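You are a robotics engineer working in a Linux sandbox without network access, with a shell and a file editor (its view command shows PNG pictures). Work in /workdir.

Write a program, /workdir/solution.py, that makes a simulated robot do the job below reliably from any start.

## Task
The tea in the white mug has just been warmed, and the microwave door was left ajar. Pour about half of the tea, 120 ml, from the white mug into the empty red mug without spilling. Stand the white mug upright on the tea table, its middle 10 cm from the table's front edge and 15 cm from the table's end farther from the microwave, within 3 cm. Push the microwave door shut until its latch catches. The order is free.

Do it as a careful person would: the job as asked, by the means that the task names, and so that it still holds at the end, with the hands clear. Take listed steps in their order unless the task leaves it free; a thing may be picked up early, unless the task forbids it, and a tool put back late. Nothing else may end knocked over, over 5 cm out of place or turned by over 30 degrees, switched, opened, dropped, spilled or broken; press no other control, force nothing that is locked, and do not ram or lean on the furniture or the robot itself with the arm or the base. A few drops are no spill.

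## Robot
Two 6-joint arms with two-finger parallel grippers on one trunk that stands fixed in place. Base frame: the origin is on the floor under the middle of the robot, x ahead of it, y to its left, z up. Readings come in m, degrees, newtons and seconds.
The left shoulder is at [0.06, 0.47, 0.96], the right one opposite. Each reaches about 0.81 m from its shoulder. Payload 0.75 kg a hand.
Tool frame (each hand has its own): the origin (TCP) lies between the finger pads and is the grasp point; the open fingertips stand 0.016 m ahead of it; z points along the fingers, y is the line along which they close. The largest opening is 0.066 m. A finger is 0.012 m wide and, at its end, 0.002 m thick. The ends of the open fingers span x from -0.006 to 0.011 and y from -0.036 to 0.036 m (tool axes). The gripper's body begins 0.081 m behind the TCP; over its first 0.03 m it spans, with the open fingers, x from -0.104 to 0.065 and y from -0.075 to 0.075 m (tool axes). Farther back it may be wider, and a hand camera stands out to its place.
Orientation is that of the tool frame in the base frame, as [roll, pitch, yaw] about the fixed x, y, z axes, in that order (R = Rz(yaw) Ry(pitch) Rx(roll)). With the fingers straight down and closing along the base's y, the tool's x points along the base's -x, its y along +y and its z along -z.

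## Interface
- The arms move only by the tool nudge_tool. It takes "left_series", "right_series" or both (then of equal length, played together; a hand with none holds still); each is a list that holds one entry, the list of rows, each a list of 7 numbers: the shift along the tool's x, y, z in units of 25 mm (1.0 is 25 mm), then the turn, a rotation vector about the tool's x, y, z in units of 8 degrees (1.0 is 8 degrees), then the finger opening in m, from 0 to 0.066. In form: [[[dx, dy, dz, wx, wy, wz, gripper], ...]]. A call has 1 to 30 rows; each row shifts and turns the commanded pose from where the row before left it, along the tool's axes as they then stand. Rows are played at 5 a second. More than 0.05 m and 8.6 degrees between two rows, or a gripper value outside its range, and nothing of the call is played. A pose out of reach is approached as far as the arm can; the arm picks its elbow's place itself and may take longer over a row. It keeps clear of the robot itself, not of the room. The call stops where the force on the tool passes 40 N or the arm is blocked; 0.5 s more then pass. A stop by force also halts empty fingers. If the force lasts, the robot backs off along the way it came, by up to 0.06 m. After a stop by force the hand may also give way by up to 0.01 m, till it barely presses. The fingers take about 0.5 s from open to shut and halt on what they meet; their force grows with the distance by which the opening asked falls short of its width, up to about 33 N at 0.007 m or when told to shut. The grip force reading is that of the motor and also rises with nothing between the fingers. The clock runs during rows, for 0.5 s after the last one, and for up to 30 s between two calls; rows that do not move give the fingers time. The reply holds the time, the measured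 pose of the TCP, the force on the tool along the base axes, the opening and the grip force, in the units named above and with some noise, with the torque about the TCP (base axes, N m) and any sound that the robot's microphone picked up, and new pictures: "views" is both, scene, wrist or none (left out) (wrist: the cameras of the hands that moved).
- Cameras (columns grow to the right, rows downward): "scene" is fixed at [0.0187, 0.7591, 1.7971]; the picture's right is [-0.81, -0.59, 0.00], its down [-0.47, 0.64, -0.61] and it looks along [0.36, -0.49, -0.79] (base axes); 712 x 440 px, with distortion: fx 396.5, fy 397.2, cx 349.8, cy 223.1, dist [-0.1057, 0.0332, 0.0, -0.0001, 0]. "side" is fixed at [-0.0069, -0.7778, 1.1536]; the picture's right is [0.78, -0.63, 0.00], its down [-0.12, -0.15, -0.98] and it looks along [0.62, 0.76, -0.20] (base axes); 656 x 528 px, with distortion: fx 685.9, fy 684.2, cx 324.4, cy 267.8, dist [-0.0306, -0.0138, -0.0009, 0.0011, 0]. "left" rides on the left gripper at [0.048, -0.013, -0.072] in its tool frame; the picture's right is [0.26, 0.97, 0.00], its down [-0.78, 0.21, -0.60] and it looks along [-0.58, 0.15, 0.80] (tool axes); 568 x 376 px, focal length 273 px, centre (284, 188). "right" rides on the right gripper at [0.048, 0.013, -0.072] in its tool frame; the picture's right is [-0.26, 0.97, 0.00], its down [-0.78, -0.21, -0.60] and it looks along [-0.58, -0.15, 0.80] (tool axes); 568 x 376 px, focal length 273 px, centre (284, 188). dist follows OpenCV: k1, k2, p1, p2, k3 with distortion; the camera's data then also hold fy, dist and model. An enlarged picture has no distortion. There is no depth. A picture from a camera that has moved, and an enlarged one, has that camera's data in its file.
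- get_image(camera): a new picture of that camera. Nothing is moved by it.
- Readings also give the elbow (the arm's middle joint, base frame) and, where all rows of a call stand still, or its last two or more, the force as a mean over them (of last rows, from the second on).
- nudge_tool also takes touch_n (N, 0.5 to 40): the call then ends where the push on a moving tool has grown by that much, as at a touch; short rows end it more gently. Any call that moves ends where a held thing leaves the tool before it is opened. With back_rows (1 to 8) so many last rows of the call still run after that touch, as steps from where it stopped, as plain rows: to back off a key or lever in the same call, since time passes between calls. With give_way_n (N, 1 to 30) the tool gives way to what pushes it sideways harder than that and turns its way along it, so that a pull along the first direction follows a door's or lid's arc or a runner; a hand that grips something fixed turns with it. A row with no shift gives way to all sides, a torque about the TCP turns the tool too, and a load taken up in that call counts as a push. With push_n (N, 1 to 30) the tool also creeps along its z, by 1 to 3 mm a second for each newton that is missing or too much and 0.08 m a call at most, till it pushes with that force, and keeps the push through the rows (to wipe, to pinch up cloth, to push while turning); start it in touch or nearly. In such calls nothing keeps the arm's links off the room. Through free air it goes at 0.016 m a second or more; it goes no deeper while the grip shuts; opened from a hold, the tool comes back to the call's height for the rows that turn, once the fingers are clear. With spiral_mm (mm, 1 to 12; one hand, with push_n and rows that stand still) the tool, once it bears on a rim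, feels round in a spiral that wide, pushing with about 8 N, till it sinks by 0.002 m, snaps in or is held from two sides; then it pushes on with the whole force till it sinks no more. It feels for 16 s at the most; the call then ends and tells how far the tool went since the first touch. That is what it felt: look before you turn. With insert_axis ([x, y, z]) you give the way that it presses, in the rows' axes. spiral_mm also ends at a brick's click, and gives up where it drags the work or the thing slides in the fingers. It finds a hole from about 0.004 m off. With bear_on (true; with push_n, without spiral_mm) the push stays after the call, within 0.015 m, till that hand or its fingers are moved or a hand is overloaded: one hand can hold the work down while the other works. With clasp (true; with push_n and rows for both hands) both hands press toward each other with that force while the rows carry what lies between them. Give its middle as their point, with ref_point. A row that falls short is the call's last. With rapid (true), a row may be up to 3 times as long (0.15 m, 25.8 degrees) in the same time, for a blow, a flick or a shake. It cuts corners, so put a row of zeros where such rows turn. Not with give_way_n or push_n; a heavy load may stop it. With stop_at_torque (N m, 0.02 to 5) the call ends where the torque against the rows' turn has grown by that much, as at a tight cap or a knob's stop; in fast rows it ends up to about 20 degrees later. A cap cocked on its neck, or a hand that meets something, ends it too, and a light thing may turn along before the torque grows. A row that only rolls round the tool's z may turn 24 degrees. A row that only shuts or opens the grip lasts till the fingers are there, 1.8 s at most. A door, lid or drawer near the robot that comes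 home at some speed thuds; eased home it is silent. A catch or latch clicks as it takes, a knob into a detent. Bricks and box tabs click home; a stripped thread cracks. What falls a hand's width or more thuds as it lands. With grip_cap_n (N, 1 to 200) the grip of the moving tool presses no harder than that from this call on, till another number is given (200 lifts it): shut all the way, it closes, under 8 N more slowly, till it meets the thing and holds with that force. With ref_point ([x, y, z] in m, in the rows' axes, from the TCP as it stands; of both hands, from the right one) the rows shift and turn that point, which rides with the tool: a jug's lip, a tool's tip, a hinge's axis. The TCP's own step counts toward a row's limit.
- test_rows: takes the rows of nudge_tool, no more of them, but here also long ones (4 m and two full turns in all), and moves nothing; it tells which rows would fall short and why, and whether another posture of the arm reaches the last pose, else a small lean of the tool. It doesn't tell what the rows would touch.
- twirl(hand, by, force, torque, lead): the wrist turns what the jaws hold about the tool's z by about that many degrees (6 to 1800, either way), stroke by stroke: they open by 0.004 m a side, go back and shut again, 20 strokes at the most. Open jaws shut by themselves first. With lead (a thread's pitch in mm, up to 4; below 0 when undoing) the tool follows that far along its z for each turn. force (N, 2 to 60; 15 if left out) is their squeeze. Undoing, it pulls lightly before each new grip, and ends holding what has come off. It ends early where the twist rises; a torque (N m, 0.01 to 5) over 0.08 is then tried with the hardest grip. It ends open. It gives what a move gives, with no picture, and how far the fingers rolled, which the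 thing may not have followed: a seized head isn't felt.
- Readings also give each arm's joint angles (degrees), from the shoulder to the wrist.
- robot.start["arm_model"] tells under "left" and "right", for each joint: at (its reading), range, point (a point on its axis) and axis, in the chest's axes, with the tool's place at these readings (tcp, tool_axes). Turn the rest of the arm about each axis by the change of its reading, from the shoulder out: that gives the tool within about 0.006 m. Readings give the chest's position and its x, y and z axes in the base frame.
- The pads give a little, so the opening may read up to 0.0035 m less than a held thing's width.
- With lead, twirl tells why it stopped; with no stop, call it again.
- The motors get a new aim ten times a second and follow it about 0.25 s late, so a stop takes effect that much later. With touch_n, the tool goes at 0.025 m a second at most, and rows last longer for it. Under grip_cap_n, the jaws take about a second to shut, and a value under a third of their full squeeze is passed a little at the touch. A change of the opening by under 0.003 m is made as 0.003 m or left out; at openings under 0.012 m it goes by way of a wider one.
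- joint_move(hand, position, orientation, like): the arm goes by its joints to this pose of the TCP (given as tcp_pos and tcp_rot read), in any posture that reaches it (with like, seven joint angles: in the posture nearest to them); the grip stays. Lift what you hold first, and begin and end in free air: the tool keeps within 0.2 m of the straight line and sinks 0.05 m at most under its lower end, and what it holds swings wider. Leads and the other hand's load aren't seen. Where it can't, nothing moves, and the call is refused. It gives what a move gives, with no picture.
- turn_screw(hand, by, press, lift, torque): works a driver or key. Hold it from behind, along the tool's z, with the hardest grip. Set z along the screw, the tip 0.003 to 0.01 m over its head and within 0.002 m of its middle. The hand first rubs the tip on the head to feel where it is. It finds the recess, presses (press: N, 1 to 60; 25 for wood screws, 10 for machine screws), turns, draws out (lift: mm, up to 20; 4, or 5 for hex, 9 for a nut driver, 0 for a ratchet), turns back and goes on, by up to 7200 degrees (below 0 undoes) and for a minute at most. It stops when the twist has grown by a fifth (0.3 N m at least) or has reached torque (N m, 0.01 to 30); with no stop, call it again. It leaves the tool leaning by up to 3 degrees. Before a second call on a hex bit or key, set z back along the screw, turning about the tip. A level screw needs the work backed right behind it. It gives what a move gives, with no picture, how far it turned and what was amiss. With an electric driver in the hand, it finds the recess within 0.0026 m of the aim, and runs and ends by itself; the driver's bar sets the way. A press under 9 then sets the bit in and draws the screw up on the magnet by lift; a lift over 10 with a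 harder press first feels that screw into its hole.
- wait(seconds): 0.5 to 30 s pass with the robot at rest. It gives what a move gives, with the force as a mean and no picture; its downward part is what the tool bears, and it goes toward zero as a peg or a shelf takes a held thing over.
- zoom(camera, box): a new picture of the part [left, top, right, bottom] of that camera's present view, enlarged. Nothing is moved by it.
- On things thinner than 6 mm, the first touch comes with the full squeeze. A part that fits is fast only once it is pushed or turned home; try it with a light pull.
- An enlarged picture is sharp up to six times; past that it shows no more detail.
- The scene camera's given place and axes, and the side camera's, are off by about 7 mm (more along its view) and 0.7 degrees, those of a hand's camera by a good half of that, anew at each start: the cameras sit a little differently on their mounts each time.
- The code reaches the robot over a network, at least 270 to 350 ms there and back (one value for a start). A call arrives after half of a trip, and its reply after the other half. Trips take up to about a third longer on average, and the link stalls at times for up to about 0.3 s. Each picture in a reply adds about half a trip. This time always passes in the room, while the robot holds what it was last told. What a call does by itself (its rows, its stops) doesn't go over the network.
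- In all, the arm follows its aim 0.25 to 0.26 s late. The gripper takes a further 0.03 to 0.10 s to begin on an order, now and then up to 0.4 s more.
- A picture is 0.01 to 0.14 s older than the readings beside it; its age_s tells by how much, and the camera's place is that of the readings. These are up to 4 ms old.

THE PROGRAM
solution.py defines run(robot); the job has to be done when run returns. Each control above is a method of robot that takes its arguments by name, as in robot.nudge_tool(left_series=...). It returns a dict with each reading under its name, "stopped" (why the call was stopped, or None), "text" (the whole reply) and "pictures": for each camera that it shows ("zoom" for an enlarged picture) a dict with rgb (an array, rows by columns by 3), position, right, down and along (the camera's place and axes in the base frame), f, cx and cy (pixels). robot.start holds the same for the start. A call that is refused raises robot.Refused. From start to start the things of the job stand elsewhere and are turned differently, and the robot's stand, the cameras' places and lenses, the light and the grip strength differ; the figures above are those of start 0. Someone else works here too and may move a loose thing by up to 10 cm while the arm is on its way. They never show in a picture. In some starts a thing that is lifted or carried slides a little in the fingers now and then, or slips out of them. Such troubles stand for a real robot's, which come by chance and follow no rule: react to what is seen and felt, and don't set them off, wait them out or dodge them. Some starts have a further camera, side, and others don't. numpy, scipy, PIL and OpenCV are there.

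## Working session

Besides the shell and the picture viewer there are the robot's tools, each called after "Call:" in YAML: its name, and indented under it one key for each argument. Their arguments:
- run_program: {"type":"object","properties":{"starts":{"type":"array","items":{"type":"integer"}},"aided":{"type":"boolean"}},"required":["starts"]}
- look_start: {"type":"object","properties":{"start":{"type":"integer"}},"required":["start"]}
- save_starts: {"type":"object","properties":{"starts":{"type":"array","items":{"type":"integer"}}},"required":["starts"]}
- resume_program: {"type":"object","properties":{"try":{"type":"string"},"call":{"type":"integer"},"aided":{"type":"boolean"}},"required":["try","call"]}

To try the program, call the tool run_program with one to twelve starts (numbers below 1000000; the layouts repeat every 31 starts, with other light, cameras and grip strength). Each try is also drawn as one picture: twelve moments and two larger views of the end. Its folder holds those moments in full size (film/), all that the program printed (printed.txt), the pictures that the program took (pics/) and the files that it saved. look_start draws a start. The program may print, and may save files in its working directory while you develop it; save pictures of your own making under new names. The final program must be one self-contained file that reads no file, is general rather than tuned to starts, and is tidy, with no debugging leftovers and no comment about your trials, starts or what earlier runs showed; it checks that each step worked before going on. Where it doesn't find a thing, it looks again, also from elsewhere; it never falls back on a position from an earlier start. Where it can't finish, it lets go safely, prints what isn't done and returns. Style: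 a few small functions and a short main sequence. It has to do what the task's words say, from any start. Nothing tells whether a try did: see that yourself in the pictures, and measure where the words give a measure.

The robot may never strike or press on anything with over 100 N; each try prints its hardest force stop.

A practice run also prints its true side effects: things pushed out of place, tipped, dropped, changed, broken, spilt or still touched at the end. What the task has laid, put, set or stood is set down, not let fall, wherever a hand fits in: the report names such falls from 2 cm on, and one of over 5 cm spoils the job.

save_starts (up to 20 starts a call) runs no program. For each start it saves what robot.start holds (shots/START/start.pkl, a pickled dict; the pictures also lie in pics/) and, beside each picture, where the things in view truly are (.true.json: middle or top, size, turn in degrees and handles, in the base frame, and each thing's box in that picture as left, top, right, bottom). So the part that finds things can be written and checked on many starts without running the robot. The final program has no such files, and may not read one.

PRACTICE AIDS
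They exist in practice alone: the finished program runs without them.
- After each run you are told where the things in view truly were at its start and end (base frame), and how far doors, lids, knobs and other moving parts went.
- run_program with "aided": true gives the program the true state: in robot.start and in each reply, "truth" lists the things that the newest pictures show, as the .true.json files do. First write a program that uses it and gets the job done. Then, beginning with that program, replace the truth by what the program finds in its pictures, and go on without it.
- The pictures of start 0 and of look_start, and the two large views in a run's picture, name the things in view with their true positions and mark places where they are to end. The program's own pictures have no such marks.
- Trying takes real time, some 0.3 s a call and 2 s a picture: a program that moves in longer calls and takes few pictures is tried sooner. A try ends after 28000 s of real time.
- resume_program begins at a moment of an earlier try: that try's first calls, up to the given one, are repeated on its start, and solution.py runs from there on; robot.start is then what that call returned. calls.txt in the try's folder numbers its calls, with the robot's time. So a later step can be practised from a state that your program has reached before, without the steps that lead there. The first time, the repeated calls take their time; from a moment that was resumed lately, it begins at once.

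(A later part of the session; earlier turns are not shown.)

```bash
cd /workdir; cat src/d_task.py
```

```text
# ---------------------------------------------------------------- the door

def measure_table(rig):
    """Finds each camera's fingers, and the table's front edge and free end."""
    world = rig.world
    world.assume("table", [0.48, 0.45, TABLE_TOP, 0, 0, 0], [0.05, 0.08, 0, 0, 0, 2])
    for side in REST:
        world.match(View(rig.robot.start["pictures"][side], side, rig.joints), "fingers", 15)
    found = 0
    for position, heading in (([0.36, 0.40, 1.08], 0), ([0.46, 0.40, 1.06], -65), ([0.36, 0.50, 1.05], -20),
                              ([0.38, 0.30, 1.08], 10)):
        if rig.travel("left", aim(position, heading, 90)):
            found += world.match(rig.look("left"), "table", 100, 0.2)
        if found >= 2 and world.spread[SLOTS["table"], SLOTS["table"]][1, 1] < 0.02 ** 2:
            return
    raise Trouble("the table's corner was not found")


def door_angle(rig):
    """The angle by which the door stands open."""
    world = rig.world
    for along, heading in ((-0.62, 15), (-0.55, 30), (-0.7, 0)):
        target = apply(rig.place("table"), [0.12, along, 0])
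        if rig.travel("right", rig.watching("right", target, heading, 58, 0.38, row=130)):
            view = rig.look("right")
            world.match(view, "table", 60, 0.15)
            if world.match(view, "door", 60, 0.5):
                return (world.mean[SLOTS["table"]] - world.mean[SLOTS["door"]])[5]
    raise Trouble("the microwave's door was not found")


def push_door(rig, angle):
    """Pushes the door along its arc with shut fingers, at the end in small steps; tells if the latch clicked."""
    def pushing(opening, standoff=0.0):
        return rig.place("door") @ turn(Z * (angle - opening)) @ aim([-0.017 - standoff, -0.21, 0.205], 8, 12)

    rig.fingers("right", 0.0)
    if not rig.travel("right", shift(0.03 * Z) @ pushing(angle + 3, 0.08)):
        raise Trouble("the door is out of reach")
    rig.go("right", pushing(angle + 3, 0.03))
    rig.heard = ""
    rig.move("right", *(pushing(opening) for opening in np.linspace(max(angle, 9), 9, 3)), pace=0.006)
    for opening in np.arange(8, -7, -0.8):
        if "click" in rig.heard or rig.reply["right_force"][0] < -28 or not rig.move("right", pushing(opening), pace=0.003):
            break
        note("text", "  push", opening, rig.tool("right")[:3, 3], rig.reply["right_force"], rig.heard)  # DEV
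    rig.move("right", pushing(0, 0.15))
    rig.fingers("right", OPEN)
    return "click" in rig.heard


def shut_door(rig):
    world = rig.world
    ajar = rig.place("table") @ shift([0.2, -0.38, 0]) @ turn(Z * -20)
    world.assume("door", numbers_of(ajar), [0.03, 0.04, 0, 0, 0, 8])
    angle = door_angle(rig)
    for _ in range(3):
        clicked = push_door(rig, angle)
        world.mean[SLOTS["door"]][5] += angle
        world.loosen("door", [0, 0, 0, 0, 0, 4])
        angle = door_angle(rig)
        note("text", "door after", angle, clicked)  # DEV
        if clicked and angle < 4:
            return
    raise Trouble("the latch did not catch")


# ---------------------------------------------------------------- finding and taking the mugs

def search(rig, side, name, stations, *bearing):
    """Looks for a mug from one station along the table after another."""
    for along in stations:
        if rig.travel(side, rig.watching(side, apply(rig.place("table"), [0.1, along, 0.05]), *bearing)):
            view = rig.look(side)
            rig.world.match(view, "table", 30, 0.15)
            if rig.world.find_mug(view, name):
                return True
    return False


def watch_red(rig):
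    """Finds the red mug and stations the right hand where its camera will see the pouring."""
    for bearing in (60, 45, 75):
        if search(rig, "right", "red", (-0.42, -0.55, -0.3), bearing, 52, 0.38, 160, 215):
            target = apply(rig.place("red"), 0.11 * Z) - 0.03 * X
            poses = [rig.watching("right", target, heading, 55, 0.36, 160, 230) for heading in (85, 75, 65, 55)]
            rig.go("right", next((pose for pose in poses if rig.route("right", [pose])), rig.tool("right")), within=0.02)
            view = rig.look("right")
            rig.world.match(view, "table", 15, 0.15)
            if rig.world.match(view, "red", 15):
                return
    raise Trouble("the red mug was not found")


def inspect_white(rig):
    """Finds the white mug and tells how many millilitres it holds."""
    for bearing in (-60, -45, -75):
        if search(rig, "left", "white", (-0.2, -0.08, -0.34, -0.45), bearing, 55, 0.33, 0, 130):
            middle = apply(rig.place("white"), 0.06 * Z)
            for elevation, distance, row in ((58, 0.28, 100), (48, 0.3, 110), (42, 0.34, 120)):
                if rig.travel("left", rig.watching("left", middle, bearing, elevation, distance, 0, row)):
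                    break
            view = rig.look("left", middle, 0.08)
            rig.world.loosen("white", [0.005, 0.005, 0, 0, 0, 0])
            tea = rig.world.match(view, "white") and rig.world.find_handle(view) and rig.world.tea_in(view, "white")
            if tea:
                return tea
    raise Trouble("the white mug and its tea were not found")


def grasp_white(rig):
    """Passes one finger through the white mug's handle and shuts the hand, unless the mug has been moved."""
    def approach(standoff):
        return rig.place("white") @ GRASP @ shift(-standoff * Z)

    if not rig.travel("left", shift(0.05 * Z) @ approach(0.16), -1):
        raise Trouble("the white mug's handle is out of reach")
    for lift, standoff in ((0.05, 0.16), (0, 0.13), (0, 0.065)):
        rig.go("left", shift(lift * Z) @ approach(standoff), within=0.005 + lift)
        rig.world.loosen("white", [0.008, 0.008, 0.002, 0, 0, 4])
        if not rig.world.match(rig.look("left"), "white"):
            return
    rig.fingers("left", 0.028)
    for standoff in (0.045, 0.028, 0.012, 0):
        rig.go("left", approach(standoff), within=0.002, pace=0.008)
    rig.holding = HANDLE_GAP[0] < rig.fingers("left", 0.0) < HANDLE_GAP[1]
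    note("text", "gap", rig.reply["left_finger_gap"], rig.reply["left_grip_force"])  # DEV


def let_go(rig):
    """Opens the left hand, draws it out of the handle and raises it."""
    pose, rig.holding = rig.tool("left"), False
    rig.fingers("left", max(0.026, rig.gap["left"]))
    rig.move("left", pose @ shift(-0.06 * Z), pace=0.008)
    rig.fingers("left", OPEN)
    rig.move("left", shift(0.07 * Z) @ pose @ shift(-0.14 * Z))


def with_mug(rig, poses):
    """The left hand's poses that put the held mug at these poses."""
    if not rig.holding:
        raise Trouble("the white mug slipped out of the hand")
    hold = invert(rig.place("held")) @ rig.tool("left")
    return [pose @ hold for pose in poses]


def carry(rig, pose, within=0.005, sparing=False):
    rig.go("left", *with_mug(rig, [pose]), within, sparing, pace=0.012, swing=3)


def take_white(rig):
    """Lifts the white mug by its handle and tells how many millilitres it holds."""
    for _ in range(4):
        tea = inspect_white(rig)
        grasp_white(rig)
        if rig.holding:
            rig.world.assume("held", [0, 0, 0, 2, -4, 8], [0.005, 0.006, 0.005, 3, 4, 6])
            rig.move("left", shift(0.015 * Z) @ rig.tool("left"), pace=0.003)
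        if rig.holding:
            carry(rig, shift(0.125 * Z) @ rig.place("white"), within=0.02)
            return tea
        let_go(rig)
    raise Trouble("the white mug could not be taken")


def check_held(rig, view):
    """Measures anew how the white mug sits in the fingers; tells if it could."""
    for slide in (1, 4):
        rig.world.loosen("held", slide * np.array([0.002, 0.002, 0.002, 1.5, 2, 1.5]))
        if rig.world.match(view, "held", 25 + 15 * slide):
            return True
    return False


# ---------------------------------------------------------------- pouring

BACK, EXTRA = 0.002, 4


def left_in_mug(tilt):
    """The millilitres that a mug holds at this tilt."""
    x = np.linspace(-MUG_BORE, MUG_BORE, 201)
    depth = np.maximum(0, MUG_HEIGHT - MUG_FLOOR - (x + MUG_BORE) * np.tan(np.radians(tilt)))
    return 1e6 * (2 * np.sqrt(np.maximum(0, MUG_BORE ** 2 - x ** 2)) * depth).sum() * (x[1] - x[0])


def tilt_for(millilitres):
    tilts = np.arange(80, 0, -0.5)
    return np.interp(millilitres, [left_in_mug(tilt) for tilt in tilts], tilts)


def rolled(rig, mug, tilts):
    """The poses at these tilts that the held mug reaches from the pose `mug` by the wrist's roll alone."""
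    hold, rolls = with_mug(rig, [np.eye(4)])[0], np.arange(100, -120, -2.0)
    reached = np.array([tilt_of(mug @ hold @ turn(Z * roll) @ invert(hold)) for roll in rolls])
    onward = slice(reached.argmin(), None)
    return [mug @ hold @ turn(Z * roll) @ invert(hold) for roll in np.interp(tilts, reached[onward], rolls[onward])]


def clearance(mug, points):
    """How far the nearest of these points is from a mug's body."""
    x, y, z = apply(invert(mug), points).T
    beside, beyond = np.hypot(x, y) - MUG_RADIUS, np.abs(z - MUG_HEIGHT / 2) - MUG_HEIGHT / 2
    return np.hypot(np.maximum(beside, 0), np.maximum(beyond, 0)).min()


def over_red(rig, stance, tilt, peak, gap):
    """The white mug's pose at this tilt, on the roll that brings its lip over the red mug and leaves that gap."""
    centre = apply(rig.place("red"), MUG_HEIGHT * Z)
    rings = ((MUG_RADIUS, 0), (0.062, -0.015), (0.072, -0.026))  # the rim, and wherever the handle may be
    red = centre + np.concatenate([arc(radius, height, 0, 2 * np.pi, 36)[:, 0] for radius, height in rings])
    wanted, flowing, *others = rolled(rig, stance, [tilt, peak - 4, *np.linspace(0, peak, 9)])
    lip = apply(flowing, MUG_BORE * unit(flowing[2, :3] * [-1, -1, 0]) + MUG_HEIGHT * Z)
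    offset = centre - lip - BACK * unit(flowing[:3, 2] * [1, 1, 0])
    while min(clearance(mug, red - offset) for mug in others) < gap:
        offset = offset + 0.001 * Z
    return shift(offset) @ wanted


def choose_stance(rig, first, peak):
    """The plainest turn and lean of the white mug from which it pours with the elbow and the wrist well bent."""
    def ease(stance):
        path = rig.route("left", with_mug(rig, [over_red(rig, stance, tilt, peak, 0.035) for tilt in (0, peak)]))
        return min(0, path[-1][2] - 65, -20 - path[-1][4]) if path else -np.inf

    leans = np.clip(first, 0, [0, 10, 20])
    return max((turn(Z * yaw) @ turn(X * lean) for lean in leans for yaw in (176, 168, 184, 160)), key=ease)


def line_up(rig, first, peak):
    """Lowers the white mug over the red one by sight, tilted to `first`; tells if it got there."""
    stance = choose_stance(rig, first, peak)
    note('text', 'stance', numbers_of(stance)[3:].round())  # DEV
    for tilt, gap, short in [(0, 0.035, 0.02), (first, 0.024, 0.005)] + 3 * [(first, 0.012, 0)]:
        carry(rig, shift(short * Y) @ over_red(rig, stance, tilt, peak, gap), within=gap / 4, sparing=True)
        view = rig.look("right", apply(rig.place("held") + rig.place("red"), 0.055 * Z) / 2, 0.135)
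        if not check_held(rig, view):
            raise Trouble("the white mug is not seen in the hand")
        view.cover(view.lay(body_outline, rig.world.relative(view, "held"))[1])
        rig.world.loosen("red", [0.003, 0.003, 0, 0, 0, 0])
        if not rig.world.match(view, "red", 20, 0.12):
            return False
        miss = apply(over_red(rig, stance, peak, peak, 0.012) - rolled(rig, rig.place("held"), [peak])[0], MUG_HEIGHT * Z)
        note("text", "miss", miss * 1000)  # DEV
        if np.linalg.norm(miss) < 0.004:
            break
    return np.linalg.norm(miss) < 0.012


def swing_in(rig):
    """Turns the left hand about its wrist towards the robot, which eases the shoulder's load."""
    wrist = apply(rig.tool("left"), rig.world.arms["left"].wrist)
    poses, joints = [rig.tool("left")], rig.joints["left"]
    while joints is not None and joints[4] > -90:
        poses.append(shift(wrist) @ turn(Z * -4) @ shift(-wrist) @ poses[-1])
        joints = rig.posture("left", poses[-1], joints)
    rig.move("left", *poses[:-1])


def withdraw(rig):
    """Rolls the white mug upright and carries it to above its spot."""
    rig.move("left", *with_mug(rig, rolled(rig, rig.place("held"), [0])), swing=4)
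    if rig.overhung("left", rig.tool("left")):
        swing_in(rig)
    carry(rig, shift(0.125 * Z) @ spot(rig), within=0.02)


def pour(rig, tea, rest):
    """Tips the mug in one brisk stroke, since a trickle runs down its wall; tells if the red mug was there for it."""
    first, peak = tilt_for(tea) - 8, tilt_for(rest) + EXTRA
    ready = line_up(rig, first, peak)
    if ready:
        tilts = np.r_[np.arange(peak, first, -3)[::-1], np.full(8, peak), np.arange(peak - 6, first, -6)]
        note("text", "POUR", tea, first, peak, tilt_of(rig.place("held")))  # DEV
        rig.move("left", *with_mug(rig, rolled(rig, rig.place("held"), tilts)), swing=8)
    withdraw(rig)
    return ready


def tea_in_red(rig):
    """The millilitres in the red mug."""
    for _ in range(2):
        view = rig.look("right", apply(rig.place("red"), 0.06 * Z))
        rig.world.loosen("red", [0.003, 0.003, 0, 0, 0, 0])
        tea = rig.world.match(view, "red", 15) and rig.world.tea_in(view, "red")
        note("text", "RED", tea)  # DEV
        if tea:
            return tea
        watch_red(rig)
    raise Trouble("no tea is seen in the red mug")


def serve(rig):
    watch_red(rig)
    tea = take_white(rig)
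    rest = tea - WANTED_ML
    for _ in range(5):
        if not pour(rig, tea, rest):
            watch_red(rig)
            continue
        missing = WANTED_ML - tea_in_red(rig)
        if missing < -20:
            raise Trouble(f"about {-missing:.0f} ml too much ran out")
        if missing < 14:
            return
        rest -= missing
    raise Trouble("the red mug did not get its share")


# ---------------------------------------------------------------- standing the mug on its spot

def spot(rig):
    """The white mug's pose on its spot; its middle is taken a little towards its handle."""
    return rig.place("table") @ shift(SPOT) @ turn(Z * 180) @ shift(-MIDDLE * X)


def set_down(rig, place):
    """Lowers the white mug until the table bears it, and lets go."""
    carry(rig, shift(0.035 * Z) @ place)
    check_held(rig, rig.look("right", apply(rig.place("held"), 0.05 * Z), 0.09))
    carry(rig, shift(0.025 * Z) @ place)
    stalls = 0
    for _ in range(14):
        height = rig.place("held")[2, 3] - TABLE_TOP
        free = rig.move("left", *with_mug(rig, [shift((height - 0.005) * Z) @ place]), pace=0.002)
        stalls = stalls + 1 if rig.place("held")[2, 3] - TABLE_TOP > height - 0.0012 else 0
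        note("text", "  down", height, rig.place("held")[2, 3], rig.reply["left_force"])  # DEV
        if not free or stalls > (height > 0.008):
            break
    rig.world.assume("white", numbers_of(place), [0.012, 0.012, 0, 0, 0, 8])
    let_go(rig)


def stand_white(rig):
    for _ in range(3):
        if not rig.holding:
            take_white(rig)
        withdraw(rig)
        set_down(rig, spot(rig))
        rig.travel("left", rig.watching("left", apply(rig.place("table"), SPOT / 2), -20, 58, 0.36, 0, 110))
        view = rig.look("left")
        if not (rig.world.match(view, "table", 30, 0.15) and rig.world.match(view, "white", 40, 0.6)):
            inspect_white(rig)
        miss = apply(rig.place("white"), MIDDLE * X) - apply(rig.place("table"), SPOT)
        note("text", "placed", miss)  # DEV
        if np.linalg.norm(miss) < 0.018:
            return
    raise Trouble("the white mug does not stay on its spot")


def run(robot):
    rig = Rig(robot)
    measure_table(rig)
    for job, step in (("shutting the microwave", shut_door), ("pouring the tea", serve), ("standing the white mug", stand_white)):
        try:
            step(rig)
        except (Trouble, robot.Refused) as trouble:
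            print(f"Not done: {job}, because {trouble}.")
            say(traceback.format_exc())  # DEV
```

```bash
cd /workdir; cat src/b_vision.py
```

```text
# ---------------------------------------------------------------- outlines
# An outline is an array of short segments, each with its thing on the left as seen from the eye.

def segments(points):
    return np.stack([points[:-1], points[1:]], axis=1)


def stroke(start, end, count):
    return segments(np.linspace(start, end, count + 1))


def arc(radius, height, start, end, count):
    angle = np.linspace(start, end, count + 1)
    return segments(np.c_[radius * np.cos(angle), radius * np.sin(angle), np.full(count + 1, height)])


def finger_outline(eye):
    one = np.concatenate([stroke(*FINGER[:2], 12), stroke(*FINGER[1:3], 8), stroke(*FINGER[3:], 12)])
    return np.concatenate([one * [1, -1, 1], one[:, ::-1]])


def table_outline(eye):
    return np.concatenate([stroke(0.35 * X, 0 * X, 35), stroke(0 * X, -0.8 * Y, 80)])


def door_outline(eye):
    foot, free = DOOR_FOOT * Z, -DOOR_WIDTH * Y
    return np.concatenate([stroke(foot, foot + free, 50), stroke(foot + free, 0.06 * Z + free, 10)])


def body_outline(eye):
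    facing = np.arctan2(eye[1], eye[0])
    half = np.arccos(min(0.9, MUG_RADIUS / np.hypot(*eye[:2])))
    left, right = facing - half, facing + half
    top = arc(MUG_RADIUS, MUG_HEIGHT, right, left + 2 * np.pi * (eye[2] > MUG_HEIGHT), 28)
    foot = arc(MUG_FOOT, 0.002, left, right - 2 * np.pi * (eye[2] < 0), 22)
    return np.concatenate([top, foot[1:-1], stroke(top[-1, 1], foot[0, 0], 18)[1:-1],
                           stroke(foot[-1, 1], top[0, 0], 18)[1:-1]])


def crosses_body(points, eye):
    """Which points, given in a mug's frame, lie on a line of sight through that mug's body."""
    rays = points + np.linspace(-0.12, 0.12, 81)[:, None, None] * unit(eye - points)
    within = (np.hypot(rays[..., 0], rays[..., 1]) < MUG_RADIUS) & (rays[..., 2] > 0) & (rays[..., 2] < MUG_HEIGHT)
    return within.any(0)


def handle_outline(eye):
    """Both flanks of the handle's bar, where they stand clear of the mug's body."""
    bar = np.array([np.interp(np.linspace(0, 8, 21), range(9), column) for column in HANDLE.T]).T
    along = unit(np.gradient(bar, axis=0))
    flank, thick, wide = unit(np.cross(along, eye - bar)), HANDLE_HALF_THICK * np.cross(along, Y), HANDLE_HALF_WIDE * Y
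    a, b = (flank * thick).sum(1, keepdims=True), (flank * wide).sum(1, keepdims=True)
    reach = (a * thick + b * wide) / np.hypot(a, b)
    flanks = np.concatenate([segments(bar + reach), segments(bar - reach)[:, ::-1]])
    return flanks[~crosses_body(flanks.mean(1), eye)]


def white_mug_outline(eye):
    return np.concatenate([body_outline(eye), handle_outline(eye)])


def red_mug_outline(eye):
    facing = np.arctan2(eye[1], eye[0])
    lining = arc(MUG_RADIUS - 0.0015, MUG_HEIGHT - 0.001, facing + 1.3, facing - 1.3, 20)
    return np.concatenate([body_outline(eye), lining])


# ---------------------------------------------------------------- pictures

def whiteness(light, a, b):
    return light - 1.2 * np.hypot(a, b)


def redness(light, a, b):
    return np.maximum(a, 0.4 * a)


def greenness(light, a, b):
    return 0.6 * light - a - 0.3 * b


def darkness(light, a, b):
    return -light - 0.5 * np.hypot(a, b)


def sample(image, pixels):
    """Image values at these pixels; NaN outside the picture."""
    if not pixels.size:
        return np.zeros(pixels.shape[:-1])
    flat = pixels.reshape(len(pixels), -1, 2).astype(np.float32)
    values = cv2.remap(image, flat, None, cv2.INTER_LINEAR, borderMode=cv2.BORDER_CONSTANT, borderValue=np.nan)
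    return values.reshape(pixels.shape[:-1])


class View:
    """A wrist camera's picture, with the joint readings of its moment."""

    def __init__(self, picture, side, joints):
        self.side, self.joints = side, joints
        self.focal, self.centre = picture["f"], np.array([picture["cx"], picture["cy"]])
        self.lab = cv2.cvtColor(picture["rgb"].astype(np.float32) / 255, cv2.COLOR_RGB2Lab)
        self.covered = np.zeros(self.lab.shape[:2], np.uint8)

    def project(self, points):
        """Pixels of points given in the camera's frame."""
        return self.centre + self.focal * points[..., :2] / np.maximum(points[..., 2:], 0.005)

    def lay(self, outline, pose):
        """Of an outline at this pose before the camera: the points ahead, their pixels and outward normals."""
        outline = outline(invert(pose)[:3, 3])
        outline = outline[apply(pose, outline)[..., 2].min(1) > 0.02]
        ends, points = self.project(apply(pose, outline)), outline.mean(1)
        return points, self.project(apply(pose, points)), unit(ends[:, 1] - ends[:, 0] + 1e-9)[:, ::-1] * [-1, 1]

    def cover(self, pixels):
        """Leaves the hull of these pixels out of all matching."""
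        hull = cv2.convexHull(np.clip(pixels, -30000, 30000).astype(np.int32))
        cv2.fillConvexPoly(self.covered, hull, 1)
        cv2.polylines(self.covered, [hull], True, 1, 7)

    def shade(self, colour, blur):
        image = cv2.GaussianBlur(colour(*cv2.split(self.lab)), (0, 0), blur)
        return np.where(self.covered, np.nan, image).astype(np.float32)


def contrast(image, pixels, normals, span):
    """By how much the image is stronger inside an outline than outside."""
    return sample(image, pixels - span * normals) - sample(image, pixels + span * normals)


def support(image, pixels, normals, span):
    """How well an outline lies on edges; points out of sight count for nothing."""
    return np.nansum(np.tanh(np.maximum(contrast(image, pixels, normals, span), 0) / 25) - 0.25, axis=-1)


# ---------------------------------------------------------------- the running estimate

OUTLINES = {"fingers": finger_outline, "table": table_outline, "door": door_outline, "white": white_mug_outline,
            "held": white_mug_outline, "red": red_mug_outline}
COLOURS = {"fingers": darkness, "table": greenness, "door": darkness, "white": whiteness, "held": whiteness,
           "red": redness}
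FINE = np.linspace(-0.008, 0.008, 9)
SLOTS = {name: slice(6 * i, 6 * i + 6) for i, name in enumerate(
    ["left", "right", "left camera", "right camera", "table", "door", "white", "held", "red"])}


def pose_of(numbers):
    return shift(numbers[:3]) @ turn(np.r_[numbers[3:5], 0]) @ turn(Z * numbers[5])


def numbers_of(pose):
    lean = unit(np.cross(Z, pose[:3, 2]) + 1e-12) * tilt_of(pose)
    return np.r_[pose[:3, 3], lean[:2], heading_of((turn(-lean) @ pose)[:, 0])]


class World:
    """A Gaussian estimate of the joints' offsets, the cameras' mounts and the things' poses."""

    def __init__(self, start):
        self.arms = {side: Arm(start, side) for side in ("left", "right")}
        self.mean, self.spread = np.zeros(6 * len(SLOTS)), np.eye(6 * len(SLOTS)) * 1e-12
        self.mounts, self.travelled, self.outlines = {}, {}, dict(OUTLINES)
        self.random = np.random.default_rng(0)
        for side, arm in self.arms.items():
            picture = start["pictures"][side]
            camera = shift(picture["position"])
            camera[:3, :3] = Rotation.from_matrix(np.c_[picture["right"], picture["down"], picture["along"]]).as_matrix()
            self.mounts[side], self.travelled[side] = invert(arm.tool(arm.home)) @ camera, 0
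            self.assume(side + " camera", np.zeros(6), [0.003, 0.003, 0.005, 0.4, 0.4, 0.4])
            errors = np.linalg.inv(arm.jacobian(arm.home)) * [0.004, 0.004, 0.004, 2.5, 2.5, 3.5]
            self.spread[SLOTS[side], SLOTS[side]] = errors @ errors.T + 0.1 * np.eye(6)

    def assume(self, name, mean, deviation):
        slot = SLOTS[name]
        self.spread[slot], self.spread[:, slot] = 0, 0
        self.mean[slot], self.spread[slot, slot] = mean, np.diag(np.square(deviation) + 1e-12)

    def loosen(self, name, deviation):
        self.spread[SLOTS[name], SLOTS[name]] += np.diag(np.square(deviation))

    def tool(self, side, joints, state=None):
        state = self.mean if state is None else state
        return self.arms[side].tool(joints[side] + state[SLOTS[side]])

    def camera(self, side, joints, state=None):
        state = self.mean if state is None else state
        return self.tool(side, joints, state) @ self.mounts[side] @ pose_of(state[SLOTS[side + " camera"]])

    def place(self, name, joints=None, state=None):
        state = self.mean if state is None else state
        pose = pose_of(state[SLOTS[name]])
        if name == "held":  # its numbers tell how the mug has shifted and turned in the fingers, about the TCP
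            return self.tool("left", joints, state) @ invert(GRASP) @ shift(GRASP[:3, 3]) @ pose @ shift(-GRASP[:3, 3])
        return pose

    def relative(self, view, name, state=None):
        """A thing's pose in the frame of the view's camera."""
        state = self.mean if state is None else state
        if name == "fingers":
            return invert(self.mounts[view.side] @ pose_of(state[SLOTS[view.side + " camera"]]))
        return invert(self.camera(view.side, view.joints, state)) @ self.place(name, view.joints, state)

    def view(self, picture, side, joints):
        """Takes in a picture; the joints' offsets have drifted a little on the way to it."""
        for arm, degrees in self.travelled.items():
            self.loosen(arm, np.full(6, 0.25 * min(1, degrees / 40) ** 0.5))
            self.travelled[arm] = 0
        view = View(picture, side, joints)
        for mirror in ([1, 1, 1], [1, -1, 1]):
            pixels = view.project(apply(self.relative(view, "fingers"), FINGER * mirror))
            view.cover(np.r_[pixels, pixels[[1, 3]] + 20 * (pixels[[0, 4]] - pixels[[1, 3]])])
        return view

    def trace(self, view, name, state):
        """A thing's outline in the picture: pixels, outward normals, and the pixels' slope by the state."""
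        middle, pixels, normals = view.lay(self.outlines[name], self.relative(view, name, state))
        slope = np.zeros(pixels.shape + state.shape)
        for slot in {view.side + " camera", view.side, name, "left" if name == "held" else name} & set(SLOTS):
            for i in range(SLOTS[slot].start, SLOTS[slot].stop):
                nudged = self.relative(view, name, state + 1e-5 * (np.arange(len(state)) == i))
                slope[..., i] = (view.project(apply(nudged, middle)) - pixels) / 1e-5
        return pixels, normals, slope

    def roam(self, view, name, state, reach):
        """A random search, coarse to fine, for the state that lays the outline on edges of its colour."""
        prior, root = np.linalg.inv(self.spread), np.linalg.cholesky(self.spread)
        while reach > 1.5:
            pixels, normals, slope = self.trace(view, name, state)
            span = np.clip(reach / 3, 1.5, 5)
            image = view.shade(COLOURS[name], span / 2)
            inside = np.isfinite(sample(image, pixels))
            if inside.sum() < 10:
                break
            across = np.einsum("nd,ndk->nk", normals[inside], slope[inside]) @ root / inside.sum() ** 0.5
            effects, ways = (part[:6] for part in np.linalg.svd(across, full_matrices=False)[1:])
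            sizes = (effects > 0.3) / np.sqrt(0.5 + (effects / reach) ** 2)
            steps = self.random.standard_normal((1500, 6)) * sizes @ ways @ root.T
            score = support(image, pixels + np.tensordot(steps, slope, (1, 2)), normals, span)
            off = state + steps - self.mean
            best = np.argsort(((off @ prior) * off).sum(1) * 0.25 - score)[:5]
            state, reach = state + steps[best[:1 if reach > 6 else 5]].mean(0), reach / 1.7
        return state

    def settle(self, view, name, state):
        """Draws the outline onto the nearest edges; gives state, spread and the shares in view and on edges."""
        prior, scale = np.linalg.inv(self.spread), (view.focal / 273) ** 0.5
        image = view.shade(COLOURS[name], 0.8 * scale)
        for reach in scale * np.array([5, 4, 3, 2.5, 2.5]):
            pixels, normals, slope = self.trace(view, name, state)
            offsets = np.linspace(-reach, reach, 41)
            found = contrast(image, pixels + offsets[:, None, None] * normals, normals, scale)
            inside, found = np.isfinite(found).all(0), np.nan_to_num(found)
            miss, strength = offsets[found.argmax(0)], np.clip(found.max(0) / 8, 0, 1)
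            weight = inside * strength ** 2 * (1 - (miss / reach) ** 2) ** 2
            across = np.einsum("nd,ndk->nk", normals, slope)
            spread = np.linalg.inv(prior + across.T * weight @ across / scale ** 2)
            state = state + spread @ (across.T * weight @ miss / scale ** 2 - prior @ (state - self.mean))
        return state, spread, inside.mean(), weight.sum() / max(1, inside.sum())

    def match(self, view, name, reach=30, least=0.3):
        """Finds a thing within about `reach` pixels of its estimate and learns from it; tells if it did."""
        state, spread, in_view, on_edges = self.settle(view, name, self.roam(view, name, self.mean, reach))
        note("match", name, view, in_view, on_edges, self, state)  # DEV
        if in_view < least or on_edges < 0.55:
            return False
        self.mean, self.spread = state, (spread + spread.T) / 2
        return True

    def likeliest(self, view, name, outline, poses, span):
        """The pose at which an outline lies best on edges of a thing's colour, and how well."""
        camera, image = invert(self.camera(view.side, view.joints)), view.shade(COLOURS[name], span / 2)
        scores = [support(image, *view.lay(outline, camera @ pose)[1:], span) for pose in poses]
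        return poses[np.argmax(scores)], max(scores)

    def find_mug(self, view, name):
        """Searches the table's front half for a mug's body and checks its wall's colour; tells if it is there."""
        pose = self.place("table")
        for xs, ys, span in ((np.arange(0.03, 0.3, 0.01), np.arange(-0.87, 0, 0.01), 4), (FINE, FINE, 2)):
            pose = self.likeliest(view, name, body_outline, [pose @ shift([x, y, 0]) for x in xs for y in ys], span)[0]
        self.assume(name, numbers_of(pose), [0.005, 0.005, 0, 0, 0, 0])
        self.outlines["white"] = body_outline if name == "white" else self.outlines["white"]
        pose = self.relative(view, name)
        wall = MUG_RADIUS * unit(invert(pose)[:3, 3] * [1, 1, 0]) + np.linspace(0.2, 0.8, 7)[:, None] * MUG_HEIGHT * Z
        tone = sample(view.shade(COLOURS[name], 2), view.project(apply(pose, wall)))
        note("text", "wall", name, tone.round())  # DEV
        return (tone > 15).sum() >= 4 and self.match(view, name, 5, 0.6)

    def find_handle(self, view):
        """Searches round the white mug's body for its handle; tells if it is there."""
        poses = [self.place("white") @ turn(Z * angle) for angle in range(0, 360, 2)]
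        pose, score = self.likeliest(view, "white", handle_outline, poses, 4)
        note("text", "handle", score, numbers_of(pose)[5])  # DEV
        self.mean[SLOTS["white"]], self.outlines["white"] = numbers_of(pose), white_mug_outline
        self.loosen("white", [0, 0, 0, 0, 0, 5])
        return score > 10 and self.match(view, "white", 10)

    def tea_in(self, view, name):
        """The millilitres in an upright mug, from where its far wall meets the tea; None if that is not seen."""
        pose = self.relative(view, name)
        eye = invert(pose)[:3, 3]
        far = np.arctan2(-eye[1], -eye[0])
        heights = np.arange(MUG_FLOOR - 0.01, MUG_HEIGHT - 0.005, 0.00025)
        wall = np.array([arc(MUG_BORE, height, far - 0.7, far + 0.7, 24).mean(1) for height in heights])
        exits = wall + (eye - wall) * ((MUG_HEIGHT - wall[..., 2:]) / (eye[2] - wall[..., 2:]))
        tone = sample(view.shade(whiteness, 0.8), view.project(apply(pose, wall)))
        tone[np.hypot(exits[..., 0], exits[..., 1]) > MUG_BORE - 0.001] = np.nan
        rise = tone[8:] - tone[:-8]
        seen = np.isfinite(rise).sum(1) >= 8
        if not seen.any():
            return None
        steps = np.nanmedian(rise[seen], axis=1)
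        level = heights[4:-4][seen][steps.argmax()]
        note("level", name, view, level, steps.max(), heights, tone)  # DEV
        return 1e6 * np.pi * MUG_BORE ** 2 * (level - MUG_FLOOR) if steps.max() > 10 else None
```

```bash
cd /workdir; cat src/z_dev.py; echo ------; cat x7.py; echo ------; cat edlib.py; echo -----; cat g.sh; echo ----; cat t19.py; echo ----; cat t20.py; ls runs
```

```text
# ---------------- development wrapper
import pickle, time, traceback
np.set_printoptions(precision=4, suppress=True, linewidth=200)
LOG, NOTES, COUNT = [], [], [0]
class Logged:
    def __init__(s, robot): s.r, s.start, s.Refused = robot, robot.start, robot.Refused
    def __getattr__(s, name):
        def call(**kw):
            out = getattr(s.r, name)(**kw); LOG.append((name, kw, out)); return out
        return call
def say(*a): NOTES.append(f"[{len(LOG)}] " + " ".join(f"{x:.4g}" if isinstance(x, float) else str(x) for x in a))
def note(kind, *a):
    if kind == "text": say(*a)
    elif kind == "move":
        side, goal, rig = a; t = rig.tool(side)
        say("  mv", side[0], "t", rig.reply["time"], goal[:3, 3].round(3), "err", ((t - goal)[:3, 3] * 1000).round(1), rotation_of(t @ invert(goal)).round(1), "q", rig.joints[side].round(), "F", rig.reply[side + "_force"], rig.reply[side + "_finger_gap"], rig.reply["stopped"] or "")
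    elif kind == "match":
        name, view, in_view, on_edges, w, state = a
        lab = f"{COUNT[0]} {name} {in_view:.2f} {on_edges:.2f}"
        say("match", lab, numbers_of(w.place(name, view.joints, state)) if name in SLOTS else state[SLOTS[view.side + " camera"]], state[SLOTS["held"]] if name == "held" else "")
        im = (cv2.cvtColor(view.lab, cv2.COLOR_Lab2RGB)[:, :, ::-1] * 255).clip(0, 255).astype(np.uint8)
        im = cv2.resize(im, None, fx=2, fy=2); m = cv2.resize(view.covered, None, fx=2, fy=2) > 0; im[m] = (im[m] * 0.8 + [40, 0, 0]).clip(0, 255)
        for u in view.lay(w.outlines[name], w.relative(view, name, state))[1]:
            if np.abs(u).max() < 3000: cv2.circle(im, tuple(np.round(u * 2 + .5).astype(int)), 2, (255, 0, 255), -1)
        cv2.putText(im, lab, (10, 740), 0, 1.2, (0, 0, 0), 7); cv2.putText(im, lab, (10, 740), 0, 1.2, (255, 255, 255), 2)
        cv2.imwrite(f"ov{COUNT[0]:03d}.jpg", im); COUNT[0] += 1
    elif kind == "level":
        name, view, level, step, heights, tone = a
        say("level", COUNT[0], name, level * 1000, "step", float(step))
        im = (cv2.cvtColor(view.lab, cv2.COLOR_Lab2RGB)[:, :, ::-1] * 255).clip(0, 255).astype(np.uint8); im = cv2.resize(im, None, fx=2, fy=2)
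        t = cv2.resize((np.nan_to_num(tone[::-1], nan=-30) * 2 + 60).clip(0, 255).astype(np.uint8), (96, 752)); im[:, :96] = t[..., None]
        v = int(752 * (heights[-1] - level) / (heights[-1] - heights[0])); cv2.line(im, (80, v), (120, v), (255, 0, 255), 2)
        cv2.putText(im, f"{COUNT[0]} {name} {level*1000:.1f}", (110, 740), 0, 1.2, (255, 255, 255), 2)
        cv2.imwrite(f"ov{COUNT[0]:03d}.jpg", im); COUNT[0] += 1
_run = run
def run(robot):
    try: _run(Logged(robot))
    except Exception:
        say(traceback.format_exc()); print(traceback.format_exc()[-200:])
    finally:
        open("notes.txt", "w").write("\n".join(NOTES) + "\n"); pickle.dump((robot.start, LOG), open("log.pkl", "wb"))
------

SHOT = [0]
def shot(rig, lab):
    o = rig.robot.zoom(camera="right", box=[184, 30, 404, 250]); cv2.imwrite(f"z{SHOT[0]:02d}.jpg", o["pictures"]["zoom"]["rgb"][:, :, ::-1]); SHOT[0] += 1
    t = max((t for t in o["truth"] if t["name"] == "mug" and t["centre"][2] < 1.05), key=lambda t: t["centre"][1])
    say("SHOT", SHOT[0] - 1, lab, "gap", rig.reply["left_finger_gap"], rig.reply["left_grip_force"], "rel", np.round((np.array(t["handles"][0]) - rig.reply["left_tcp_pos"]) * 1000), "c", t["centre"], "yaw", t["yaw"], "tilt", t["tilt"], rig.reply.get("heard"))
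    return t["tilt"]
def deep(rig):
    def approach(standoff): return rig.place("white") @ GRASP @ shift(-standoff * Z)
    assert rig.travel("left", shift(0.05 * Z) @ approach(0.17), -1)
    for lift, standoff in ((0.05, 0.17), (0, 0.14), (0, 0.078)):
        rig.go("left", shift(lift * Z) @ approach(standoff), within=0.005 + lift)
        rig.world.loosen("white", [0.008, 0.008, 0.002, 0, 0, 4])
        assert rig.world.match(rig.look("left"), "white")
    rig.fingers("left", 0.028)
    for standoff in (0.057, 0.04, 0.024, 0.014): rig.go("left", approach(standoff), within=0.002, pace=0.008)
    rig.fingers("left", 0.02)
    shot(rig, "half")
    rig.go("left", approach(0), within=0.002, pace=0.004)
    shot(rig, "in")
    rig.fingers("left", 0.0); rig.holding = True
def run(robot):
    global GRASP
    rig = Rig(robot); measure_table(rig); watch_red(rig)
    for x, z, al, p, dp in CANDS:
        GRASP = shift([x, 0, z]) @ turn(Y * al) @ aim([0, 0, 0], 90, p) @ shift(dp * Z)
        say("SHOT ====", x, z, al, p, dp)
        inspect_white(rig); deep(rig); home = rig.place("white")
        rig.world.assume("held", [0, 0, 0, 0, 0, 0], [0.005, 0.006, 0.005, 3, 4, 6])
        shot(rig, "grasp")
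        rig.move("left", shift(0.015 * Z) @ rig.tool("left"), pace=0.003); carry(rig, shift(0.05 * Z) @ home); shot(rig, "lifted")
        for extra in (0.007, 0.01, 0.01, 0.01, 0.02):
            rig.fingers("left", rig.reply["left_finger_gap"] + extra); rig.holding = True; tilt = shot(rig, f"loose {extra}")
            rig.fingers("left", 0.0); rig.holding = True; shot(rig, "shut")
            if tilt > 35: return
        check_held(rig, rig.look("right", apply(rig.place("held"), 0.05 * Z), 0.09))
        set_down(rig, home); shot(rig, "down")
------
def sub(path, old, new):
    s=open(path).read(); assert s.count(old)==1,(path,old,s.count(old)); open(path,'w').write(s.replace(old,new))
def cut(path, start, end, new):
    s=open(path).read(); i=s.index(start); j=s.index(end,i); open(path,'w').write(s[:i]+new+s[j:])
a,b,c,d,z=('src/a_geom.py','src/b_vision.py','src/c_motion.py','src/d_task.py','src/z_dev.py')
-----
#!/bin/bash
# g.sh run-prefix : key notes of each start
for f in /workdir/runs/$1_start*; do echo "== $(basename $f)"; grep -E "${2:-POUR|RED|level|placed|door after|gap|match .* held|handle|stance|miss|stairs|stopped|Trouble|Error}" $f/notes.txt | cut -c1-170 | sed 's/  */ /g'; done
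----
from devlib import *
from lay import layouts
from an10 import moment
exec(open('solution.py').read().split('# ---------------- development')[0])
def note(*a): pass
class R: start=pickle.load(open('shots/0/start.pkl','rb'))
rig=Rig(R); w=rig.world; rig.holding=True; arm=w.arms['left']
for s,(W,Rd,T) in layouts().items():
  for d in ((0,0),(0,-.06)):
    if np.hypot(Rd[0]-.06,Rd[1]-.47)<.64: continue
    w.assume('table',T,np.zeros(6)); w.assume('red',Rd+np.r_[d,0,0,0,0],np.zeros(6)); w.assume('held',[0,-.007,0,2,-4,12],np.zeros(6))
    rig.joints['left']=rig.postures('left',shift(.125*Z)@pose_of(W)@GRASP,-1)[0]
    st=choose_stance(rig,36,70); p=rig.route('left',with_mug(rig,[over_red(rig,st,0,70,.012)]))
    if p is None: print(s,d,'no route'); continue
    rig.joints['left']=q=p[-1]; pose=rig.tool('left'); o='%2d r %.3f G %.1f %.1f e %.0f'%(s,np.hypot(pose[0,3]-.06,pose[1,3]-.47),moment(arm,q,.55),moment(arm,q,.43),q[2])
    wrist=apply(pose,arm.wrist); p=rig.route('left',[shift(wrist) @ turn(Z * angle) @ shift(-wrist) @ pose for angle in np.linspace(0, heading_of(wrist - arm.points[1]) - 100 - heading_of(pose[:, 2]), 16)])
    if p is None: print(o,'no swing'); continue
    rig.joints['left']=q=p[-1]; o+=' | swung G %.1f %.1f'%(moment(arm,q,.55),moment(arm,q,.43))+str(q.round())+str(rig.place('held')[:3,3].round(2))
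    p=rig.route('left',rig.stairs('left',with_mug(rig,[shift(.125*Z)@spot(rig)])[0]),.012,3)
    print(o, len(p) if p else None, max(moment(arm,q,.43) for q in p).round(1) if p else '')
----
from devlib import *
from lay import layouts
from an10 import moment
exec(open('solution.py').read().split('# ---------------- development')[0])
def note(*a): pass
class R: start=pickle.load(open('shots/0/start.pkl','rb'))
rig=Rig(R); w=rig.world; rig.holding=True; arm=w.arms['left']; arm.limits[2,0]=0
W,Rd,T=layouts()[20]
print(arm.points, arm.limits, arm.wrist)
for red in ([0.525,-0.095],[0.535,-0.12],[0.5438,-0.1427]):
  print(red, np.hypot(red[0]-.06,red[1]-.47))
  w.assume('table',T,np.zeros(6)); w.assume('red',red+[.78,0,0,0],np.zeros(6)); w.assume('held',[-0.002,-.008,0.004,2,-5,16],np.zeros(6))
  rig.joints['left']=rig.postures('left',shift(.125*Z)@pose_of(W)@GRASP,-1)[0]
  for lean in (-20,0,10,20,30):
    o='lean %3d'%lean
    for yaw in (176,190,205,220,235,250):
        st=turn(Z*yaw)@turn(X*lean)
        g=with_mug(rig,[over_red(rig,st,0,70,.012)])[0]
        p=rig.postures('left',g,-1); wr=apply(g,arm.wrist)
        o+=' | %.3f '%np.linalg.norm(wr-arm.points[1])+('%.1f e%3.0f w%4.0f t%4.0f'%(moment(arm,p[0],.55),p[0][2],p[0][4],p[0][3]) if p else '         --          ')
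    print(o)
003_start0
004_start7
005_start7
006_start7
007_start0
007_start18
007_start2
007_start5
007_start9
008_start0
009_start31
009_start33
009_start36
009_start40
009_start42
009_start48
010_start36
010_start42
010_start51
010_start56
010_start62
010_start7
011_start36
011_start40
011_start42
011_start48
011_start51
012_start36
012_start48
012_start51
012_start62
013_start36
014_start36
015_start36
016_start36
017_start36
018_start67
018_start73
018_start79
018_start82
018_start87
018_start90
019_start100
019_start101
019_start102
019_start103
019_start113
019_start93
019_start94
019_start95
019_start96
019_start97
019_start98
019_start99
020_start101
021_start101
022_start101
023_start101
024_start101
025_start101
025_start113
025_start67
026_start97
```

```bash
cd /workdir; ls runs/026_start97 | head -80; grep SHOT runs/026_start97/notes.txt | cut -c1-220; cat mont.py; cat shots/0/*scene*.true.json 2>/dev/null | head -80; ls shots/0 shots/0/pics 2>/dev/null
```

```text
calls.txt
film
film.png
log.pkl
notes.txt
ov000.jpg
ov001.jpg
ov002.jpg
ov003.jpg
ov004.jpg
ov005.jpg
ov006.jpg
ov007.jpg
ov008.jpg
ov009.jpg
ov010.jpg
ov011.jpg
ov012.jpg
ov013.jpg
ov014.jpg
ov015.jpg
pics
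printed.txt
solution.py
z00.jpg
z01.jpg
z02.jpg
z03.jpg
z04.jpg
z05.jpg
z06.jpg
z07.jpg
z08.jpg
z09.jpg
z10.jpg
z11.jpg
[8] SHOT ==== 0.067 0.046 16 25 0.013
[34] SHOT 0 half gap 0.02 0 rel [11.  7. 18.] c [0.501, 0.23, 0.827] yaw 180 tilt 0 None
[36] SHOT 1 in gap 0.0199 0.1 rel [10. 16. 23.] c [0.501, 0.228, 0.827] yaw -178 tilt 0 None
[38] SHOT 2 grasp gap 0.0088 29.9 rel [10. 16. 24.] c [0.503, 0.227, 0.828] yaw -178 tilt 1 None
[41] SHOT 3 lifted gap 0.007 29.9 rel [11. 15. 26.] c [0.502, 0.229, 0.87] yaw -178 tilt 8 None
[43] SHOT 4 loose 0.007 gap 0.0169 8.8 rel [14.  6. 18.] c [0.498, 0.227, 0.85] yaw -173 tilt 28 None
[45] SHOT 5 shut gap 0.009 29.8 rel [14.  5. 19.] c [0.503, 0.224, 0.865] yaw -176 tilt 22 None
[47] SHOT 6 loose 0.01 gap 0.0216 11.5 rel [13.  5.  8.] c [0.497, 0.219, 0.844] yaw 179 tilt 26 None
[49] SHOT 7 shut gap 0.0104 26.7 rel [14.  4. 10.] c [0.506, 0.215, 0.864] yaw 175 tilt 23 None
[51] SHOT 8 loose 0.01 gap 0.0225 6.8 rel [12.  2.  0.] c [0.499, 0.206, 0.841] yaw 167 tilt 22 None
[53] SHOT 9 shut gap 0.0118 30.6 rel [16.  1.  2.] c [0.506, 0.202, 0.854] yaw 161 tilt 45 None
[55] SHOT 10 loose 0.01 gap 0.0217 0 rel [-20. -36. -98.] c [0.457, 0.178, 0.806] yaw 168 tilt 89 None
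[57] SHOT 11 shut gap 0 23.8 rel [-20. -36. -99.] c [0.457, 0.178, 0.806] yaw 168 tilt 89 None
import sys,cv2,numpy as np
def mont(files,out,cols=3,w=None,labels=None):
    ims=[cv2.imread(f) if isinstance(f,str) else f for f in files]
    if w: ims=[cv2.resize(i,(w,int(i.shape[0]*w/i.shape[1])),interpolation=cv2.INTER_AREA if w<i.shape[1] else cv2.INTER_CUBIC) for i in ims]
    H=max(i.shape[0] for i in ims);W=max(i.shape[1] for i in ims)
    rows=(len(ims)+cols-1)//cols
    M=np.zeros((rows*H,cols*W,3),np.uint8)
    for k,i in enumerate(ims):
        r,c=divmod(k,cols);M[r*H:r*H+i.shape[0],c*W:c*W+i.shape[1]]=i
        lab=labels[k] if labels else (files[k][-32:] if isinstance(files[k],str) else str(k))
        cv2.putText(M,lab,(c*W+4,r*H+14),0,0.5,(0,0,0),3);cv2.putText(M,lab,(c*W+4,r*H+14),0,0.5,(0,255,255),1)
    cv2.imwrite(out,M)
if __name__=='__main__':
    mont(sys.argv[4:],sys.argv[1],int(sys.argv[2]),int(sys.argv[3]) or None)
shots/0:
pics
start.pkl

shots/0/pics:
000_left.json
000_left.png
000_left.true.json
000_right.json
000_right.png
000_right.true.json
000_scene.json
000_scene.png
000_scene.true.json
000_side.json
000_side.png
000_side.true.json
```

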